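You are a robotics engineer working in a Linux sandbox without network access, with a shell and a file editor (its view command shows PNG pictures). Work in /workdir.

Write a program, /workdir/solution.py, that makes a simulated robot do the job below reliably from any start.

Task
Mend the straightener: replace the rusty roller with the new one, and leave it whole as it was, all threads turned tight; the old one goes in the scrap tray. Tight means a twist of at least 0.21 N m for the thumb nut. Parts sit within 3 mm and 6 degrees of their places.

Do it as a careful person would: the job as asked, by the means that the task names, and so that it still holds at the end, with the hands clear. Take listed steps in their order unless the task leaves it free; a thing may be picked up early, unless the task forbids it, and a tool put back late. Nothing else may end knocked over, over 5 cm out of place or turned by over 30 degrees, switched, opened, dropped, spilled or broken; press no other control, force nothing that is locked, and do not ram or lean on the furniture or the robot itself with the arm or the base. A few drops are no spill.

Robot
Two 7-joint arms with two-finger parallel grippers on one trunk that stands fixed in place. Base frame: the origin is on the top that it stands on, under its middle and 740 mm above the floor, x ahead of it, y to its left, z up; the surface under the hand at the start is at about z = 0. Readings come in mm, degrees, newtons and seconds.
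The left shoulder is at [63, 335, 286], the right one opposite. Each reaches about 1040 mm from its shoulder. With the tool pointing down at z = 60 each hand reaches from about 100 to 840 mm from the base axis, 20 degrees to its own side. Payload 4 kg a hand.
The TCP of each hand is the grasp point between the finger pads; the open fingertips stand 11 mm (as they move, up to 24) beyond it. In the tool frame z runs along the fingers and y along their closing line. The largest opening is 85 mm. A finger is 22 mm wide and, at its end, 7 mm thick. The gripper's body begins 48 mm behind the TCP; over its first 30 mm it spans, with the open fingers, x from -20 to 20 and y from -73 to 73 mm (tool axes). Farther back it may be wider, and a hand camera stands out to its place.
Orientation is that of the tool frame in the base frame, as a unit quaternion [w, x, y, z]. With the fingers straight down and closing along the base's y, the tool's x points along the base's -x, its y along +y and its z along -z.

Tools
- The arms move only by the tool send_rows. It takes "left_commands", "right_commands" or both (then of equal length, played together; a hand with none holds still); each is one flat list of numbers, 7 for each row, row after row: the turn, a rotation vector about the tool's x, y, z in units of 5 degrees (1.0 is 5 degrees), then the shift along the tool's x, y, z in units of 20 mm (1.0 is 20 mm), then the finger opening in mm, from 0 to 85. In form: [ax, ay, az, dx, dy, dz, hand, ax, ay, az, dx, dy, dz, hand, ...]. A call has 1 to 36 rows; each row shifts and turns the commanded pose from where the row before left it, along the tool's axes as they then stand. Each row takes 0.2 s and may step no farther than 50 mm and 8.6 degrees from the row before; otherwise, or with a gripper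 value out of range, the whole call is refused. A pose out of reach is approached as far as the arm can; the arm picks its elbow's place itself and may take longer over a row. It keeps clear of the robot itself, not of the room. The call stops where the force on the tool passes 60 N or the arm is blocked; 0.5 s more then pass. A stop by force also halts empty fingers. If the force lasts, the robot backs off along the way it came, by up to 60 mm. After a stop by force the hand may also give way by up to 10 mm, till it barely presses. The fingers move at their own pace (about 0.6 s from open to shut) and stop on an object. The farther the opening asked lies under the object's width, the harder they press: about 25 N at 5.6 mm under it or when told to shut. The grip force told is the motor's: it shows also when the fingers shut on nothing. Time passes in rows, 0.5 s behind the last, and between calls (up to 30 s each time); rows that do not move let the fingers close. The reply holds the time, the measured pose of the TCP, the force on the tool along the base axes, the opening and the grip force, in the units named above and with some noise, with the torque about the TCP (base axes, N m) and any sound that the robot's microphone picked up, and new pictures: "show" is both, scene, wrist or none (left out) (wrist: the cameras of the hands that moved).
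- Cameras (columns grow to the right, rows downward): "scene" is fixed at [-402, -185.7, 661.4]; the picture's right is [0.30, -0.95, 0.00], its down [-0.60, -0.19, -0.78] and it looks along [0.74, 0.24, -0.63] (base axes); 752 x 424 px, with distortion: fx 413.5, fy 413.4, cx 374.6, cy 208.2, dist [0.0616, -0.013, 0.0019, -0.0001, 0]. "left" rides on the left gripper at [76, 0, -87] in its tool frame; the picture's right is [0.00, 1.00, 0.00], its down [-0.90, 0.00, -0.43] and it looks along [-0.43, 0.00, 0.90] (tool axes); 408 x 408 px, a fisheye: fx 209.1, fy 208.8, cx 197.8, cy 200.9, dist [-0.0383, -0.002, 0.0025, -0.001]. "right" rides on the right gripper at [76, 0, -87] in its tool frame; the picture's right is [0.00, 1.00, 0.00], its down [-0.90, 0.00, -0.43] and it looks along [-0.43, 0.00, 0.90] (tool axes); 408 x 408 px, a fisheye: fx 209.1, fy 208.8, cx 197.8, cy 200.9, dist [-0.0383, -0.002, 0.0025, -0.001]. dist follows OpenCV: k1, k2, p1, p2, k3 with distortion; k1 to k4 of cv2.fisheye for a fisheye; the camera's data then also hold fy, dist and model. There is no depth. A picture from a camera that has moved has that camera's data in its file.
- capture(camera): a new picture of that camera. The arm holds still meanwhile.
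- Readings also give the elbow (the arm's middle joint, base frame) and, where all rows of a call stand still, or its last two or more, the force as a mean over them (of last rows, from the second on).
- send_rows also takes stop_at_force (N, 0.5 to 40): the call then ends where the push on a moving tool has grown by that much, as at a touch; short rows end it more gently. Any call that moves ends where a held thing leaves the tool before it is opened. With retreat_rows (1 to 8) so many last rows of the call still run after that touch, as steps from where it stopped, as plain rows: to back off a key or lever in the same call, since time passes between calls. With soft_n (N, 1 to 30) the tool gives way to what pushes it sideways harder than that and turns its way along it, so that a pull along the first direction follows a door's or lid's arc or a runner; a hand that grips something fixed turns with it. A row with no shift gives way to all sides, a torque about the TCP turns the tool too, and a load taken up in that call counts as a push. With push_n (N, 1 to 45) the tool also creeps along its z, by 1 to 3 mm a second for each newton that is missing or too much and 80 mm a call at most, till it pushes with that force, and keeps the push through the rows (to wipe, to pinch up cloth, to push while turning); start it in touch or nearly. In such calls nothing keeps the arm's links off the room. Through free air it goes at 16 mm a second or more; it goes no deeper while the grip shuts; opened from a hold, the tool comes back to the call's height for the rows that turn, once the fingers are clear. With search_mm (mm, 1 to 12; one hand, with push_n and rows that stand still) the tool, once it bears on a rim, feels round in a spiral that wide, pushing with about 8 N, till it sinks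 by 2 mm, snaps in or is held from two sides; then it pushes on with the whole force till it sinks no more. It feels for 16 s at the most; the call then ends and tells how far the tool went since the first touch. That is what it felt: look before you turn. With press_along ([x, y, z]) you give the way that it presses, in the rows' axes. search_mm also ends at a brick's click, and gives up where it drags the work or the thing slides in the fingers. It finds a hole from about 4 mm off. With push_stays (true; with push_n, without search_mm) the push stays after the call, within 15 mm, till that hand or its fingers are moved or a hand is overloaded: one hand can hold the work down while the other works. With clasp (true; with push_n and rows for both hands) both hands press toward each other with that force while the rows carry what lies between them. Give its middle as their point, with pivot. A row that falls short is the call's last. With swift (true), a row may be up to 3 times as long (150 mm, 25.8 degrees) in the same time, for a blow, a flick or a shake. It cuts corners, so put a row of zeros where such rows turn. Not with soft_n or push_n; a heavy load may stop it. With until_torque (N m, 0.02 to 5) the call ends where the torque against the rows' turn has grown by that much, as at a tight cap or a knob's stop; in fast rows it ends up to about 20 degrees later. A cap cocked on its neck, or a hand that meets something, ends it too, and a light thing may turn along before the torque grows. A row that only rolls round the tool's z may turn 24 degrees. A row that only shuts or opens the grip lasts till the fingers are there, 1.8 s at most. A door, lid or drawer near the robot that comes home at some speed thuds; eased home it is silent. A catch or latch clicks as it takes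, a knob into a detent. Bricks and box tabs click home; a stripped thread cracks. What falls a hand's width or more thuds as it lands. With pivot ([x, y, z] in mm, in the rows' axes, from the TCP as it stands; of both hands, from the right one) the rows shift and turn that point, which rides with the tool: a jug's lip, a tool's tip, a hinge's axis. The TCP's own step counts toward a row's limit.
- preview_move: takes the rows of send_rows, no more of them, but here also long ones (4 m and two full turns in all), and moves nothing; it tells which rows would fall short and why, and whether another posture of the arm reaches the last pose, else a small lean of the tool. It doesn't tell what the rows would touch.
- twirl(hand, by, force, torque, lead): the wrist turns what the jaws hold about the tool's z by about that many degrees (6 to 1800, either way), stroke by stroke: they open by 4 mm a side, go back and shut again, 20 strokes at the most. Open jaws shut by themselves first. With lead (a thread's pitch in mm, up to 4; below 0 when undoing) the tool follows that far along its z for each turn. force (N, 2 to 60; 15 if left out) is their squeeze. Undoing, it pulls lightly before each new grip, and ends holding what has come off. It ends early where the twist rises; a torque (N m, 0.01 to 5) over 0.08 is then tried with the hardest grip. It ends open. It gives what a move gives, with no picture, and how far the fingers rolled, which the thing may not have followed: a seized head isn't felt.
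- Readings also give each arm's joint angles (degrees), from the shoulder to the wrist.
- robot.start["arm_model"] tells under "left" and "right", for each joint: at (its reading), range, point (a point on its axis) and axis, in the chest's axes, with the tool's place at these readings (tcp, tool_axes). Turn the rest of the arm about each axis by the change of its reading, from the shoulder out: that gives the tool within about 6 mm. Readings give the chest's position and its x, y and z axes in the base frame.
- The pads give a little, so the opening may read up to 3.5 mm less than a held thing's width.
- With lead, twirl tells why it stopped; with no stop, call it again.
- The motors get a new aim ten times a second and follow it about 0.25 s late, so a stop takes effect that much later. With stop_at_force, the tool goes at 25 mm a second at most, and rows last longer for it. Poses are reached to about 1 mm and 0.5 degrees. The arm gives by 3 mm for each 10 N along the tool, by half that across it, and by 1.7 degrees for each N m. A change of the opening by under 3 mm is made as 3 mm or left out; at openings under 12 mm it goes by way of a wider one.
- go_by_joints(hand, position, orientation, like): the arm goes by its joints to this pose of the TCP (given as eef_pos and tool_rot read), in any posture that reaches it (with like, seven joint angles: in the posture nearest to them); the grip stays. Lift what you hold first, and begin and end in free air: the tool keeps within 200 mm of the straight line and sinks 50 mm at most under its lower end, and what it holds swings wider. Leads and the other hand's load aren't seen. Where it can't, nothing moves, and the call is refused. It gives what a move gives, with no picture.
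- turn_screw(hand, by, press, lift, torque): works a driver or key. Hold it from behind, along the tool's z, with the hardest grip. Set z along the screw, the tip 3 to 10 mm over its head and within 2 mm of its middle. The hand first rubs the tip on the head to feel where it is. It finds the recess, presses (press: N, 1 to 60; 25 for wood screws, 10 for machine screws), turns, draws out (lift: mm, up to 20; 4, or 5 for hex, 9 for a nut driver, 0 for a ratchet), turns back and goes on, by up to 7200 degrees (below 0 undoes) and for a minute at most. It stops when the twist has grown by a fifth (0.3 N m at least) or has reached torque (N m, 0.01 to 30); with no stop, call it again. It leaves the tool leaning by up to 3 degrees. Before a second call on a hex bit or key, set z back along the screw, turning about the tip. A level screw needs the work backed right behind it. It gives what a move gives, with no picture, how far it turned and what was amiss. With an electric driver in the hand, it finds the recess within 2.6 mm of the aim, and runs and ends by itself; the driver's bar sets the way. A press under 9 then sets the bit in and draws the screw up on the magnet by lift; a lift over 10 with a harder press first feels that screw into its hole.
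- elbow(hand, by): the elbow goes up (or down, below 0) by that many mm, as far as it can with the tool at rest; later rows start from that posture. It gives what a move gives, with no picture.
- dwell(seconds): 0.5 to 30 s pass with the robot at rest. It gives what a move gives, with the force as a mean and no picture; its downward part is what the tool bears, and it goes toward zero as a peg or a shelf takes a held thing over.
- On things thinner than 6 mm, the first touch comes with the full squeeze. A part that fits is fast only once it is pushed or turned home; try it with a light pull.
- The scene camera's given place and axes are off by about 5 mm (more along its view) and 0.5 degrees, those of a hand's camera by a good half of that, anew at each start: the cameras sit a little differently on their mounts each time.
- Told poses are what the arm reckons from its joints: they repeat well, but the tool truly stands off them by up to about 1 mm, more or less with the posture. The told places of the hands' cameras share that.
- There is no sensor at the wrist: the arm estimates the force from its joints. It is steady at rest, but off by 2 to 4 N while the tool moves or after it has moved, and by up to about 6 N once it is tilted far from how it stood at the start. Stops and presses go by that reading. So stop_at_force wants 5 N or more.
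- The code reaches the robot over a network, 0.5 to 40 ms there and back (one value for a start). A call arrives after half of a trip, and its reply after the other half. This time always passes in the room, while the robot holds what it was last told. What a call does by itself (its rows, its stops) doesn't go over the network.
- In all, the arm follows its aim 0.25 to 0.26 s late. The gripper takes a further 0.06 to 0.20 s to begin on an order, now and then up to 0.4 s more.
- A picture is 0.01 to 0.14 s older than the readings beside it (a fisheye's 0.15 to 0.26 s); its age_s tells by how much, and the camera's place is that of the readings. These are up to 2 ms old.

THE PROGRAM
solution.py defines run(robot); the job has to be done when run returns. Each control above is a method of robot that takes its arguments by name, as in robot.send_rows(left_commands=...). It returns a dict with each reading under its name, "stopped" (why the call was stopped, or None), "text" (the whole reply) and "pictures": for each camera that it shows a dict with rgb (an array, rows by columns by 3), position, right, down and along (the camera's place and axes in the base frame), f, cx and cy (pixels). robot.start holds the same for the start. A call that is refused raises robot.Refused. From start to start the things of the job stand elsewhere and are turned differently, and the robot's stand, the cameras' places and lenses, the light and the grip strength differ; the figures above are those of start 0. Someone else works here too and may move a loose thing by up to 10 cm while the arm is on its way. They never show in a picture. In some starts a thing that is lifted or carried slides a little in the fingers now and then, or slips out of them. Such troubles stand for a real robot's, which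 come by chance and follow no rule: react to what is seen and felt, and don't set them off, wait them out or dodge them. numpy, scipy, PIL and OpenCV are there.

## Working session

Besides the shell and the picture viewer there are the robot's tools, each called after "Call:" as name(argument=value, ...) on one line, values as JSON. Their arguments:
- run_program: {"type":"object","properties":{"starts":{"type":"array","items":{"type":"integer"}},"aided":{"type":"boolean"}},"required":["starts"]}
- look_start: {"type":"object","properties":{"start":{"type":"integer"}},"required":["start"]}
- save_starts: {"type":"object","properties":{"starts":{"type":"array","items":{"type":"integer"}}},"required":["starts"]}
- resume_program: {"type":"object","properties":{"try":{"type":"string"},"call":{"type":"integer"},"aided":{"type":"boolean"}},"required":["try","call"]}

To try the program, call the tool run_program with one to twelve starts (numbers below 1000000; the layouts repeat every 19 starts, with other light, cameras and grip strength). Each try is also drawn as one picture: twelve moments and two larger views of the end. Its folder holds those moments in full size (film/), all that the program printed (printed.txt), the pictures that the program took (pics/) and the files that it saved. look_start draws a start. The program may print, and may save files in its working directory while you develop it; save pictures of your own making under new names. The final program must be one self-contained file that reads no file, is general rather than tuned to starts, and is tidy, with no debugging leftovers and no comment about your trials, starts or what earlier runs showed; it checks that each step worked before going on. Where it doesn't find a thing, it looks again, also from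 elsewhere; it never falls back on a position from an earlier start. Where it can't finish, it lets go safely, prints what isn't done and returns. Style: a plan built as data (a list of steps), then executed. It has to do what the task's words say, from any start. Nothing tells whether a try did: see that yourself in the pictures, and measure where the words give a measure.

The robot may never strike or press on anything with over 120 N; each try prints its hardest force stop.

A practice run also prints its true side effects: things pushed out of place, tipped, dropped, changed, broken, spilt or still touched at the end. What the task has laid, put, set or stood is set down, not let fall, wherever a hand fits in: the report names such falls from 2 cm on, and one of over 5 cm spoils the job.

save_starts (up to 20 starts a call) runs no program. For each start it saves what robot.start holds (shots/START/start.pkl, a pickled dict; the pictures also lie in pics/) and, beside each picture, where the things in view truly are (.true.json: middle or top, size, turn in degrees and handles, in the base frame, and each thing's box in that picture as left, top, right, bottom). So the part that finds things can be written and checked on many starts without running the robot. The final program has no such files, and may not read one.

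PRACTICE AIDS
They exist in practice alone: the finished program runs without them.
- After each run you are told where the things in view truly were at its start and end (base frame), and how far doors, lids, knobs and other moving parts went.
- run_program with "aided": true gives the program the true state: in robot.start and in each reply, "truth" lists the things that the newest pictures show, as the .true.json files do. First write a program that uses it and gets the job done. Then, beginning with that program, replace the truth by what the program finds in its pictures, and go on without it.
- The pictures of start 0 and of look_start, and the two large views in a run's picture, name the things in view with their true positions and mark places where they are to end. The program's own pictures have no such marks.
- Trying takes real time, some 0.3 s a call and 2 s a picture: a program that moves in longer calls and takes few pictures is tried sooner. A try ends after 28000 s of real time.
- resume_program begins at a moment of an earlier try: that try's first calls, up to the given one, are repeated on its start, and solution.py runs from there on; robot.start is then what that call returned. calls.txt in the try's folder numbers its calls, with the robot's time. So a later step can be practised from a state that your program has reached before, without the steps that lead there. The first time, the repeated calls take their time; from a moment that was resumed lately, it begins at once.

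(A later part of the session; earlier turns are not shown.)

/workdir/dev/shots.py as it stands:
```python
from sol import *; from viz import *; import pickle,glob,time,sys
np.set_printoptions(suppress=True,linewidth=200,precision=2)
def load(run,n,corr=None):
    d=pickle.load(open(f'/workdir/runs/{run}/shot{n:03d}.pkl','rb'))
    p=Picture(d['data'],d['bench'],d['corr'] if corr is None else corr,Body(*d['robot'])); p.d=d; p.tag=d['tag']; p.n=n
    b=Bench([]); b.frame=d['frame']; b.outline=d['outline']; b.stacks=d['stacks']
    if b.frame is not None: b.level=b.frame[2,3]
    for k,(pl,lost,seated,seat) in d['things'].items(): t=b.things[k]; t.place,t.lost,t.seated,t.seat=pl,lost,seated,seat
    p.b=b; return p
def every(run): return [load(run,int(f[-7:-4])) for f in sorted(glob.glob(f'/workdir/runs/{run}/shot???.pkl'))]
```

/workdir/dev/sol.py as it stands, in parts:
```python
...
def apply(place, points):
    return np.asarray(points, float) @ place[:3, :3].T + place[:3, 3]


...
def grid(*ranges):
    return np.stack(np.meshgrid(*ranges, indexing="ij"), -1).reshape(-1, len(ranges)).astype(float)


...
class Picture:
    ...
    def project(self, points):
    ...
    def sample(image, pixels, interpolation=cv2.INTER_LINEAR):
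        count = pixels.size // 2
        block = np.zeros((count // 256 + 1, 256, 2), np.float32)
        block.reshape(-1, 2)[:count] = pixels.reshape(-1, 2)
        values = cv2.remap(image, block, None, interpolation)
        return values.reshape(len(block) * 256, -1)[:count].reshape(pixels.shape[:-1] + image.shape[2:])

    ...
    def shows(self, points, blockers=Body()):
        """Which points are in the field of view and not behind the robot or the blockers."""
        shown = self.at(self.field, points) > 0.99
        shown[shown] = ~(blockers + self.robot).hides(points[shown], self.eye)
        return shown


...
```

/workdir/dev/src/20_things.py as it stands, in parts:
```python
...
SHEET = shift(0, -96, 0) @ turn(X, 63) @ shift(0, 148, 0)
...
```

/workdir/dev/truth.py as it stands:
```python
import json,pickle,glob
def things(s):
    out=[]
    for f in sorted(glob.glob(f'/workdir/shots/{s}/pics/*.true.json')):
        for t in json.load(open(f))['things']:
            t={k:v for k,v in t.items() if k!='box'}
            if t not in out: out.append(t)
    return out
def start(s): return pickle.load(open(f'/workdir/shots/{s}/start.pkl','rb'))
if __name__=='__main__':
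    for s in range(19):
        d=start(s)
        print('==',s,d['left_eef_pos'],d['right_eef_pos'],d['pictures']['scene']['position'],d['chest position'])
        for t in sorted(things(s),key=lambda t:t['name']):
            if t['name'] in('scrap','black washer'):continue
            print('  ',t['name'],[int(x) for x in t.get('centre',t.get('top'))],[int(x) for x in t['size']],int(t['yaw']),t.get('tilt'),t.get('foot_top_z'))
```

Call:
run_program(starts=[51,72,73,74,75,76,77,78,79,80,81,82], aided=true)

```text
start 51: the program ran to its end; ended at 1307 s after 506 calls; force stops 0; side effects: none; picture: runs/031_start51/film.png
truly, at the start (base frame, mm): roller middle [202.0, -75.0, 28.0], turned -101.0 degrees; bronze collar middle [202.0, -75.0, 48.0], turned -101.0 degrees; roller middle [188.0, -148.0, 28.0], turned -101.0 degrees; roller middle [174.0, -220.0, 28.0], turned -101.0 degrees; roller middle [246.0, -214.0, 8.0], turned 102.0 degrees; roller middle [138.0, -176.0, 28.0], turned -101.0 degrees; bridge plate middle [166.0, -144.0, 70.0], turned -101.0 degrees; black washer middle [166.0, -29.0, 63.0], turned -101.0 degrees; black washer middle [124.0, -250.0, 63.0], turned -101.0 degrees; thumb nut middle [166.0, -29.0, 81.0], turned -137.0 degrees; thumb nut middle [124.0, -250.0, 80.0], turned -101.0 degrees; rusty roller middle [152.0, -103.0, 28.0], turned -101.0 degrees; scrap top [328.0, 166.0, -3.0], turned -67.0 degrees; leaflet middle [434.0, -276.0, 126.0], turned -114.0 degrees; scrap tray middle [328.0, 166.0, 11.0], turned -67.0 degrees
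truly, at the end (base frame, mm): roller middle [202.0, -75.0, 28.0], turned -101.0 degrees; roller middle [188.0, -148.0, 28.0], turned -101.0 degrees; roller middle [174.0, -220.0, 28.0], turned -101.0 degrees; roller middle [152.0, -103.0, 28.0], turned 30.0 degrees; roller middle [138.0, -176.0, 28.0], turned -101.0 degrees; bridge plate middle [166.0, -144.0, 70.0], turned -101.0 degrees; black washer middle [124.0, -250.0, 63.0], turned -101.0 degrees; thumb nut middle [166.0, -29.0, 80.0], turned 33.0 degrees; thumb nut middle [124.0, -250.0, 80.0], turned -113.0 degrees; rusty roller middle [328.0, 166.0, 12.0], turned -38.0 degrees; scrap top [328.0, 166.0, -3.0], turned -67.0 degrees
The straightener is mended.
cpu 34.7

start 72: the program ran to its end; ended at 1116 s after 398 calls; force stops 0; side effects: none; picture: runs/031_start72/film.png
truly, at the start (base frame, mm): roller middle [408.0, 228.0, 29.0], turned -143.0 degrees; roller middle [348.0, 184.0, 29.0], turned -143.0 degrees; roller middle [289.0, 140.0, 29.0], turned -143.0 degrees; roller middle [103.0, 92.0, 9.0], turned 153.0 degrees; roller middle [292.0, 197.0, 29.0], turned -143.0 degrees; bridge plate middle [335.0, 201.0, 71.0], turned -143.0 degrees; black washer middle [412.0, 286.0, 64.0], turned -143.0 degrees; black washer middle [232.0, 152.0, 64.0], turned -143.0 degrees; thumb nut middle [412.0, 286.0, 80.0], turned -143.0 degrees; thumb nut middle [232.0, 152.0, 82.0], turned 53.0 degrees; rusty roller middle [352.0, 241.0, 29.0], turned -143.0 degrees; scrap top [612.0, 426.0, -2.0], turned -139.0 degrees; leaflet middle [476.0, 38.0, 127.0], turned -127.0 degrees; scrap tray middle [612.0, 426.0, 11.0], turned -139.0 degrees
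truly, at the end (base frame, mm): roller middle [408.0, 228.0, 29.0], turned -143.0 degrees; bronze collar middle [408.0, 228.0, 48.0], turned -143.0 degrees; roller middle [348.0, 184.0, 29.0], turned -143.0 degrees; bronze collar middle [348.0, 184.0, 48.0], turned -143.0 degrees; roller middle [289.0, 140.0, 29.0], turned -143.0 degrees; bronze collar middle [289.0, 140.0, 48.0], turned -143.0 degrees; roller middle [352.0, 241.0, 29.0], turned -148.0 degrees; roller middle [292.0, 197.0, 29.0], turned -143.0 degrees; bridge plate middle [335.0, 202.0, 71.0], turned -143.0 degrees; black washer middle [412.0, 286.0, 64.0], turned 171.0 degrees; black washer middle [232.0, 152.0, 64.0], turned -147.0 degrees; thumb nut middle [412.0, 286.0, 80.0], turned -105.0 degrees; thumb nut middle [232.0, 152.0, 80.0], turned 41.0 degrees; rusty roller middle [609.0, 418.0, 13.0], turned -168.0 degrees; scrap top [612.0, 426.0, -2.0], turned -139.0 degrees
The straightener is mended.
cpu 33.3

start 73: the program ran to its end; ended at 1161 s after 444 calls; force stops 0; side effects: none; picture: runs/031_start73/film.png
truly, at the start (base frame, mm): roller middle [181.0, 24.0, 32.0], turned -39.0 degrees; roller middle [239.0, -22.0, 32.0], turned -39.0 degrees; roller middle [296.0, -68.0, 32.0], turned -39.0 degrees; roller middle [104.0, -119.0, 12.0], turned 179.0 degrees; bronze collar middle [182.0, -33.0, 51.0], turned -39.0 degrees; roller middle [240.0, -79.0, 32.0], turned -39.0 degrees; bronze collar middle [240.0, -79.0, 51.0], turned -39.0 degrees; bridge plate middle [225.0, -39.0, 74.0], turned -39.0 degrees; black washer middle [124.0, 14.0, 67.0], turned -39.0 degrees; black washer middle [299.0, -126.0, 67.0], turned -39.0 degrees; thumb nut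 middle [124.0, 14.0, 84.0], turned -37.0 degrees; thumb nut middle [299.0, -126.0, 83.0], turned -39.0 degrees; rusty roller middle [182.0, -33.0, 32.0], turned -39.0 degrees; scrap top [24.0, 189.0, 1.0], turned -40.0 degrees; leaflet middle [424.0, 106.0, 129.0], turned -57.0 degrees
truly, at the end (base frame, mm): roller middle [181.0, 24.0, 32.0], turned -39.0 degrees; roller middle [239.0, -22.0, 32.0], turned -39.0 degrees; roller middle [296.0, -68.0, 32.0], turned -39.0 degrees; roller middle [182.0, -33.0, 32.0], turned -129.0 degrees; bronze collar middle [182.0, -33.0, 51.0], turned -34.0 degrees; roller middle [240.0, -79.0, 32.0], turned -39.0 degrees; bronze collar middle [240.0, -79.0, 51.0], turned -39.0 degrees; bridge plate middle [225.0, -40.0, 74.0], turned -39.0 degrees; black washer middle [123.0, 14.0, 67.0], turned -39.0 degrees; black washer middle [298.0, -126.0, 67.0], turned -42.0 degrees; thumb nut middle [124.0, 14.0, 83.0], turned 160.0 degrees; thumb nut middle [299.0, -126.0, 83.0], turned -56.0 degrees; rusty roller middle [19.0, 192.0, 16.0], turned 36.0 degrees; scrap top [24.0, 189.0, 1.0], turned -40.0 degrees; leaflet middle [424.0, 106.0, 129.0], turned -57.0 degrees
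The straightener is mended.
cpu 33.4

start 74: the program ran to its end; ended at 1091 s after 401 calls; force stops 0; side effects: none; picture: runs/031_start74/film.png
truly, at the start (base frame, mm): roller middle [470.0, 83.0, 34.0], turned -168.0 degrees; roller middle [397.0, 68.0, 34.0], turned -168.0 degrees; roller middle [325.0, 53.0, 34.0], turned -168.0 degrees; roller middle [387.0, 204.0, 14.0], turned 104.0 degrees; bronze collar middle [425.0, 119.0, 53.0], turned -168.0 degrees; roller middle [352.0, 104.0, 34.0], turned -168.0 degrees; bronze collar middle [352.0, 104.0, 53.0], turned -168.0 degrees; bridge plate middle [393.0, 90.0, 76.0], turned -168.0 degrees; black washer middle [498.0, 134.0, 69.0], turned -168.0 degrees; black washer middle [279.0, 88.0, 69.0], turned -168.0 degrees; thumb nut middle [498.0, 134.0, 85.0], turned -168.0 degrees; thumb nut middle [279.0, 88.0, 87.0], turned -127.0 degrees; rusty roller middle [425.0, 119.0, 34.0], turned -168.0 degrees; scrap top [673.0, 170.0, 3.0], turned -136.0 degrees; leaflet middle [402.0, -151.0, 131.0], turned 175.0 degrees
truly, at the end (base frame, mm): roller middle [470.0, 83.0, 34.0], turned -168.0 degrees; bronze collar middle [470.0, 83.0, 53.0], turned -168.0 degrees; roller middle [397.0, 68.0, 34.0], turned -168.0 degrees; bronze collar middle [397.0, 68.0, 53.0], turned -168.0 degrees; roller middle [325.0, 53.0, 34.0], turned -168.0 degrees; bronze collar middle [325.0, 53.0, 53.0], turned -168.0 degrees; roller middle [425.0, 119.0, 34.0], turned 59.0 degrees; bronze collar middle [424.0, 119.0, 53.0], turned 175.0 degrees; roller middle [352.0, 104.0, 34.0], turned -168.0 degrees; bronze collar middle [352.0, 104.0, 53.0], turned -168.0 degrees; bridge plate middle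 [393.0, 90.0, 76.0], turned -168.0 degrees; black washer middle [498.0, 134.0, 69.0], turned -170.0 degrees; black washer middle [278.0, 89.0, 69.0], turned 175.0 degrees; thumb nut middle [498.0, 134.0, 85.0], turned -151.0 degrees; thumb nut middle [279.0, 88.0, 85.0], turned -178.0 degrees; rusty roller middle [667.0, 166.0, 18.0], turned 165.0 degrees
While trying to put the collar back: the fingers missed the collar
The straightener is mended.
cpu 35.1

start 75: the program ran to its end; ended at 1028 s after 384 calls; force stops 0; side effects: none; picture: runs/031_start75/film.png
truly, at the start (base frame, mm): roller middle [314.0, -59.0, 31.0], turned -89.0 degrees; roller middle [315.0, -133.0, 31.0], turned -89.0 degrees; roller middle [316.0, -207.0, 31.0], turned -89.0 degrees; roller middle [227.0, -353.0, 11.0], turned 55.0 degrees; roller middle [271.0, -170.0, 31.0], turned -89.0 degrees; bridge plate middle [293.0, -133.0, 73.0], turned -89.0 degrees; black washer middle [270.0, -21.0, 66.0], turned -89.0 degrees; black washer middle [272.0, -245.0, 66.0], turned -89.0 degrees; thumb nut middle [270.0, -21.0, 83.0], turned -89.0 degrees; thumb nut middle [272.0, -245.0, 85.0], turned -145.0 degrees; rusty roller middle [271.0, -96.0, 31.0], turned -89.0 degrees; scrap top [442.0, 201.0, 0.0], turned -54.0 degrees; leaflet middle [591.0, -204.0, 129.0], turned -96.0 degrees; scrap tray middle [442.0, 201.0, 14.0], turned -54.0 degrees
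truly, at the end (base frame, mm): roller middle [314.0, -59.0, 31.0], turned -89.0 degrees; roller middle [315.0, -133.0, 31.0], turned -89.0 degrees; roller middle [316.0, -207.0, 31.0], turned -89.0 degrees; roller middle [271.0, -96.0, 31.0], turned 38.0 degrees; roller middle [271.0, -170.0, 31.0], turned -89.0 degrees; bridge plate middle [293.0, -134.0, 73.0], turned -89.0 degrees; black washer middle [270.0, -21.0, 66.0], turned -86.0 degrees; black washer middle [272.0, -245.0, 66.0], turned -106.0 degrees; thumb nut middle [270.0, -21.0, 83.0], turned -74.0 degrees; thumb nut middle [272.0, -245.0, 83.0], turned -6.0 degrees; rusty roller middle [443.0, 194.0, 15.0], turned -24.0 degrees; scrap top [442.0, 201.0, 0.0], turned -54.0 degrees
The straightener is mended.
cpu 31.2

start 76: the program ran to its end; ended at 1095 s after 398 calls; force stops 0; side effects: none; picture: runs/031_start76/film.png
truly, at the start (base frame, mm): roller middle [260.0, -21.0, 35.0], turned -120.0 degrees; roller middle [222.0, -85.0, 35.0], turned -120.0 degrees; bronze collar middle [222.0, -85.0, 54.0], turned -120.0 degrees; roller middle [184.0, -149.0, 35.0], turned -120.0 degrees; bronze collar middle [184.0, -149.0, 54.0], turned -120.0 degrees; roller middle [4.0, -164.0, 15.0], turned -61.0 degrees; roller middle [165.0, -95.0, 35.0], turned -120.0 degrees; bridge plate middle [203.0, -74.0, 77.0], turned -120.0 degrees; black washer middle [241.0, 34.0, 70.0], turned -120.0 degrees; black washer middle [127.0, -159.0, 70.0], turned -120.0 degrees; thumb nut middle [241.0, 34.0, 86.0], turned -120.0 degrees; thumb nut middle [127.0, -159.0, 89.0], turned -151.0 degrees; rusty roller middle [203.0, -31.0, 35.0], turned -120.0 degrees; scrap top [364.0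, 188.0, 4.0], turned -92.0 degrees; leaflet middle [447.0, -196.0, 132.0], turned -119.0 degrees; scrap tray middle [364.0, 188.0, 17.0], turned -92.0 degrees
truly, at the end (base frame, mm): roller middle [260.0, -21.0, 35.0], turned -120.0 degrees; roller middle [222.0, -85.0, 35.0], turned -120.0 degrees; roller middle [184.0, -149.0, 35.0], turned -120.0 degrees; roller middle [203.0, -31.0, 35.0], turned -77.0 degrees; roller middle [165.0, -95.0, 35.0], turned -120.0 degrees; bridge plate middle [203.0, -74.0, 77.0], turned -120.0 degrees; black washer middle [240.0, 34.0, 70.0], turned -119.0 degrees; black washer middle [127.0, -159.0, 70.0], turned -135.0 degrees; thumb nut middle [241.0, 34.0, 86.0], turned -94.0 degrees; thumb nut middle [127.0, -159.0, 86.0], turned -10.0 degrees; rusty roller middle [366.0, 189.0, 19.0], turned -19.0 degrees; scrap top [364.0, 188.0, 4.0], turned -92.0 degrees; leaflet middle [447.0, -196.0, 132.0], turned -119.0 degrees
The straightener is mended.
cpu 34.1

start 77: the program ran to its end; ended at 1092 s after 408 calls; force stops 0; side effects: none; picture: runs/031_start77/film.png
truly, at the start (base frame, mm): roller middle [532.0, 129.0, 27.0], turned -165.0 degrees; roller middle [460.0, 111.0, 27.0], turned -165.0 degrees; roller middle [389.0, 92.0, 27.0], turned -165.0 degrees; roller middle [240.0, 251.0, 7.0], turned -154.0 degrees; roller middle [413.0, 144.0, 27.0], turned -165.0 degrees; bridge plate middle [455.0, 132.0, 69.0], turned -165.0 degrees; black washer middle [558.0, 182.0, 62.0], turned -165.0 degrees; black washer middle [341.0, 125.0, 62.0], turned -165.0 degrees; thumb nut middle [558.0, 182.0, 78.0], turned -165.0 degrees; thumb nut middle [341.0, 125.0, 79.0], turned 47.0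 degrees; rusty roller middle [485.0, 163.0, 27.0], turned -165.0 degrees; scrap top [749.0, 123.0, -4.0], turned -163.0 degrees; leaflet middle [452.0, -134.0, 124.0], turned -175.0 degrees
truly, at the end (base frame, mm): roller middle [532.0, 129.0, 27.0], turned -165.0 degrees; roller middle [460.0, 111.0, 27.0], turned -165.0 degrees; roller middle [389.0, 92.0, 27.0], turned -165.0 degrees; roller middle [485.0, 163.0, 27.0], turned -121.0 degrees; roller middle [413.0, 144.0, 27.0], turned -165.0 degrees; bridge plate middle [455.0, 132.0, 69.0], turned -165.0 degrees; black washer middle [557.0, 182.0, 62.0], turned -165.0 degrees; black washer middle [341.0, 125.0, 62.0], turned -167.0 degrees; thumb nut middle [558.0, 182.0, 78.0], turned -135.0 degrees; thumb nut middle [341.0, 125.0, 78.0], turned -144.0 degrees; rusty roller middle [754.0, 127.0, 11.0], turned 154.0 degrees; scrap top [749.0, 123.0, -4.0], turned -163.0 degrees; leaflet middle [452.0, -134.0, 124.0], turned -175.0 degrees
The straightener is mended.
cpu 32.8

start 78: the program ran to its end; ended at 1057 s after 409 calls; force stops 0; side effects: none; picture: runs/031_start78/film.png
truly, at the start (base frame, mm): roller middle [332.0, -43.0, 30.0], turned -87.0 degrees; roller middle [336.0, -117.0, 30.0], turned -87.0 degrees; roller middle [339.0, -191.0, 30.0], turned -87.0 degrees; roller middle [355.0, -301.0, 10.0], turned 136.0 degrees; roller middle [293.0, -156.0, 30.0], turned -87.0 degrees; bridge plate middle [314.0, -118.0, 71.0], turned -87.0 degrees; black washer middle [286.0, -7.0, 65.0], turned -87.0 degrees; black washer middle [297.0, -231.0, 65.0], turned -87.0 degrees; thumb nut middle [286.0, -7.0, 81.0], turned -87.0 degrees; thumb nut middle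 [297.0, -231.0, 83.0], turned 127.0 degrees; rusty roller middle [290.0, -82.0, 30.0], turned -87.0 degrees; scrap top [311.0, 226.0, -1.0], turned -85.0 degrees; scrap tray middle [311.0, 226.0, 12.0], turned -85.0 degrees; leaflet middle [615.0, -184.0, 127.0], turned -77.0 degrees
truly, at the end (base frame, mm): roller middle [332.0, -43.0, 30.0], turned -87.0 degrees; roller middle [336.0, -117.0, 30.0], turned -87.0 degrees; roller middle [339.0, -191.0, 30.0], turned -87.0 degrees; roller middle [290.0, -82.0, 30.0], turned 115.0 degrees; roller middle [293.0, -156.0, 30.0], turned -87.0 degrees; bridge plate middle [314.0, -118.0, 71.0], turned -87.0 degrees; black washer middle [286.0, -7.0, 65.0], turned -89.0 degrees; black washer middle [297.0, -230.0, 65.0], turned -93.0 degrees; thumb nut middle [286.0, -7.0, 81.0], turned -77.0 degrees; thumb nut middle [297.0, -231.0, 81.0], turned -101.0 degrees; rusty roller middle [310.0, 223.0, 14.0], turned -28.0 degrees; scrap top [311.0, 226.0, -1.0], turned -85.0 degrees
While trying to put the second washer back: the second washer slipped out of the fingers
The straightener is mended.
cpu 35.4

start 79: the program ran to its end; ended at 1109 s after 428 calls; force stops 0; side effects: none; picture: runs/031_start79/film.png
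truly, at the start (base frame, mm): roller middle [249.0, -112.0, 32.0], turned -98.0 degrees; roller middle [238.0, -185.0, 32.0], turned -98.0 degrees; roller middle [228.0, -259.0, 32.0], turned -98.0 degrees; roller middle [116.0, -260.0, 12.0], turned -12.0 degrees; roller middle [190.0, -216.0, 32.0], turned -98.0 degrees; bridge plate middle [217.0, -182.0, 74.0], turned -98.0 degrees; black washer middle [179.0, -290.0, 67.0], turned -98.0 degrees; thumb nut middle [211.0, -68.0, 85.0], turned 6.0 degrees; thumb nut middle [179.0, -290.0, 84.0], turned 39.0 degrees; rusty roller middle [200.0, -142.0, 32.0], turned -98.0 degrees; scrap top [217.0, 104.0, 1.0], turned -127.0 degrees; leaflet middle [519.0, -313.0, 130.0], turned -103.0 degrees
truly, at the end (base frame, mm): roller middle [200.0, -142.0, 32.0], turned -179.0 degrees; roller middle [190.0, -216.0, 32.0], turned -98.0 degrees; bridge plate middle [216.0, -183.0, 74.0], turned -99.0 degrees; black washer middle [211.0, -68.0, 67.0], turned -97.0 degrees; black washer middle [178.0, -290.0, 67.0], turned -98.0 degrees; thumb nut middle [211.0, -68.0, 84.0], turned -21.0 degrees; thumb nut middle [179.0, -290.0, 84.0], turned -60.0 degrees; rusty roller middle [228.0, 95.0, 16.0], turned -52.0 degrees; scrap top [217.0, 104.0, 1.0], turned -127.0 degrees
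The straightener is mended.
cpu 31.6

start 80: the program ran to its end; ended at 1162 s after 413 calls; force stops 0; side effects: none; picture: runs/031_start80/film.png
truly, at the start (base frame, mm): roller middle [272.0, 133.0, 25.0], turned -103.0 degrees; roller middle [256.0, 61.0, 25.0], turned -103.0 degrees; roller middle [239.0, -11.0, 25.0], turned -103.0 degrees; roller middle [98.0, -1.0, 5.0], turned 74.0 degrees; bronze collar middle [221.0, 107.0, 45.0], turned -103.0 degrees; roller middle [204.0, 35.0, 25.0], turned -103.0 degrees; bronze collar middle [204.0, 35.0, 45.0], turned -103.0 degrees; bridge plate middle [234.0, 66.0, 67.0], turned -103.0 degrees; black washer middle [238.0, 180.0, 61.0], turned -103.0 degrees; black washer middle [187.0, -38.0, 61.0], turned -103.0 degrees; thumb nut middle [238.0, 180.0, 77.0], turned 60.0 degrees; thumb nut middle [187.0, -38.0, 77.0], turned -103.0 degrees; rusty roller middle [221.0, 107.0, 25.0], turned -103.0 degrees; scrap top [367.0, 325.0, -6.0], turned -89.0 degrees; leaflet middle [496.0, -35.0, 123.0], turned -93.0 degrees; scrap tray middle [367.0, 325.0, 8.0], turned -89.0 degrees
truly, at the end (base frame, mm): roller middle [272.0, 133.0, 25.0], turned -103.0 degrees; roller middle [256.0, 61.0, 25.0], turned -103.0 degrees; roller middle [239.0, -11.0, 25.0], turned -103.0 degrees; roller middle [221.0, 107.0, 25.0], turned -147.0 degrees; bronze collar middle [221.0, 107.0, 45.0], turned -98.0 degrees; roller middle [204.0, 35.0, 25.0], turned -103.0 degrees; bronze collar middle [204.0, 35.0, 45.0], turned -103.0 degrees; bridge plate middle [234.0, 65.0, 67.0], turned -103.0 degrees; black washer middle [238.0, 181.0, 61.0], turned -105.0 degrees; black washer middle [187.0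, -38.0, 61.0], turned -105.0 degrees; thumb nut middle [238.0, 180.0, 77.0], turned -130.0 degrees; thumb nut middle [187.0, -38.0, 77.0], turned -93.0 degrees; rusty roller middle [364.0, 320.0, 9.0], turned -119.0 degrees; scrap top [367.0, 325.0, -6.0], turned -89.0 degrees
The straightener is mended.
cpu 35.8

start 81: the program ran to its end; ended at 1099 s after 411 calls; force stops 0; side effects: none; picture: runs/031_start81/film.png
truly, at the start (base frame, mm): roller middle [561.0, 70.0, 25.0], turned -170.0 degrees; roller middle [488.0, 57.0, 25.0], turned -170.0 degrees; roller middle [415.0, 43.0, 25.0], turned -170.0 degrees; roller middle [249.0, -97.0, 5.0], turned 172.0 degrees; roller middle [443.0, 93.0, 25.0], turned -170.0 degrees; bridge plate middle [484.0, 78.0, 67.0], turned -170.0 degrees; black washer middle [590.0, 120.0, 61.0], turned -170.0 degrees; black washer middle [370.0, 80.0, 61.0], turned -170.0 degrees; thumb nut middle [590.0, 120.0, 78.0], turned -163.0 degrees; thumb nut middle [370.0, 80.0, 77.0], turned -170.0 degrees; rusty roller middle [516.0, 107.0, 25.0], turned -170.0 degrees; scrap top [856.0, 185.0, -6.0], turned -172.0 degrees; leaflet middle [485.0, -214.0, 123.0], turned -166.0 degrees
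truly, at the end (base frame, mm): roller middle [561.0, 70.0, 25.0], turned -170.0 degrees; roller middle [488.0, 57.0, 25.0], turned -170.0 degrees; roller middle [415.0, 43.0, 25.0], turned -170.0 degrees; roller middle [516.0, 107.0, 25.0], turned -112.0 degrees; roller middle [443.0, 93.0, 25.0], turned -170.0 degrees; bridge plate middle [484.0, 78.0, 67.0], turned -169.0 degrees; black washer middle [590.0, 121.0, 60.0], turned -174.0 degrees; black washer middle [370.0, 80.0, 60.0], turned -168.0 degrees; thumb nut middle [590.0, 120.0, 77.0], turned 168.0 degrees; thumb nut middle [370.0, 80.0, 77.0], turned -163.0 degrees; rusty roller middle [864.0, 183.0, 9.0], turned -41.0 degrees; scrap top [856.0, 185.0, -6.0], turned -172.0 degrees; leaflet middle [485.0, -214.0, 123.0], turned -166.0 degrees
The straightener is mended.
cpu 33.6

start 82: the program ran to its end; ended at 1129 s after 422 calls; force stops 0; side effects: none; picture: runs/031_start82/film.png
truly, at the start (base frame, mm): roller middle [246.0, 80.0, 26.0], turned -104.0 degrees; roller middle [228.0, 8.0, 26.0], turned -104.0 degrees; roller middle [209.0, -64.0, 26.0], turned -104.0 degrees; roller middle [127.0, -218.0, 6.0], turned 180.0 degrees; roller middle [176.0, -17.0, 26.0], turned -104.0 degrees; bronze collar middle [176.0, -17.0, 45.0], turned -104.0 degrees; bridge plate middle [206.0, 13.0, 67.0], turned -104.0 degrees; black washer middle [213.0, 127.0, 61.0], turned -104.0 degrees; black washer middle [157.0, -90.0, 61.0], turned -104.0 degrees; thumb nut middle [213.0, 127.0, 77.0], turned -104.0 degrees; thumb nut middle [157.0, -90.0, 78.0], turned 53.0 degrees; rusty roller middle [194.0, 55.0, 26.0], turned -104.0 degrees; scrap top [377.0, 292.0, -5.0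], turned -83.0 degrees; leaflet middle [536.0, -33.0, 123.0], turned -108.0 degrees; scrap tray middle [377.0, 292.0, 8.0], turned -83.0 degrees
truly, at the end (base frame, mm): roller middle [246.0, 80.0, 26.0], turned -104.0 degrees; roller middle [228.0, 8.0, 26.0], turned -104.0 degrees; roller middle [209.0, -64.0, 26.0], turned -104.0 degrees; roller middle [194.0, 55.0, 26.0], turned -82.0 degrees; roller middle [176.0, -17.0, 26.0], turned -104.0 degrees; bronze collar middle [176.0, -17.0, 45.0], turned -104.0 degrees; bridge plate middle [206.0, 14.0, 67.0], turned -104.0 degrees; black washer middle [212.0, 128.0, 61.0], turned -103.0 degrees; black washer middle [157.0, -90.0, 61.0], turned -106.0 degrees; thumb nut middle [213.0, 127.0, 77.0], turned -94.0 degrees; thumb nut middle [157.0, -90.0, 77.0], turned 68.0 degrees; rusty roller middle [373.0, 289.0, 10.0], turned -113.0 degrees; scrap top [377.0, 292.0, -5.0], turned -83.0 degrees
The straightener is mended.
cpu 33.4
```

```bash
cd /workdir/dev && cat stats.py; cat > t5.py <<'E'
from state import *
best=[]
for r in sorted(glob.glob('../runs/03[01]*')):
    run=os.path.basename(r); L=load(run,20).b.things['leaflet'].place@SHEET
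    for n in range(0,32):
        p=load(run,n); c=apply(L,grid([-200,0,200],[-140,0,140],[0]))
        if p.shows(c).all():
            q=p.project(c); best.append((cv2.contourArea(cv2.convexHull(np.float32(q))),run,n))
ims=[]
for a,run,n in sorted(best)[::-1][:2]:
    p=load(run,n); L=load(run,20).b.things['leaflet'].place@SHEET
    g=grid(np.arange(160,-160,-.5),np.arange(-220,220,.5),[0])[:,[1,0,2]]
    ims.append(p.sample(np.ascontiguousarray(p.lens['rgb']),p.project(apply(L,g)),cv2.INTER_CUBIC).reshape(640,880,3))
cv2.imwrite('v.png',np.hstack(ims)[...,::-1])
E
python3 t5.py
```

```text
import re,glob,collections,sys,numpy as np
R=collections.defaultdict(list)
for f in sum((glob.glob(f'/workdir/runs/{a}_start*/log.txt') for a in sys.argv[1:]),[]):
    L=open(f).read().split('\n')
    for i,l in enumerate(L):
        m=re.match(r'\s+(sight|grip) (?:first |second )?([a-z ]+?) (True|False|\[)',l)
        if m and 'near' in L[i-1] and 'shot' in L[i-2]:
            z=l.split('[')[1].split(']')[0].split()[-1]
            R[m[1],m[2],m[1]=='sight' and float(z)>6].append((float(L[i-1].split()[-1]),f.split('/')[-2],L[i-2].split()[1]))
for k,v in sorted(R.items()): v.sort(); print(*k,len(v),'med',v[len(v)//2][0],' '.join('%.2f:%s:%s'%(a,b.replace('_start','s'),c) for a,b,c in v[:4]))
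```

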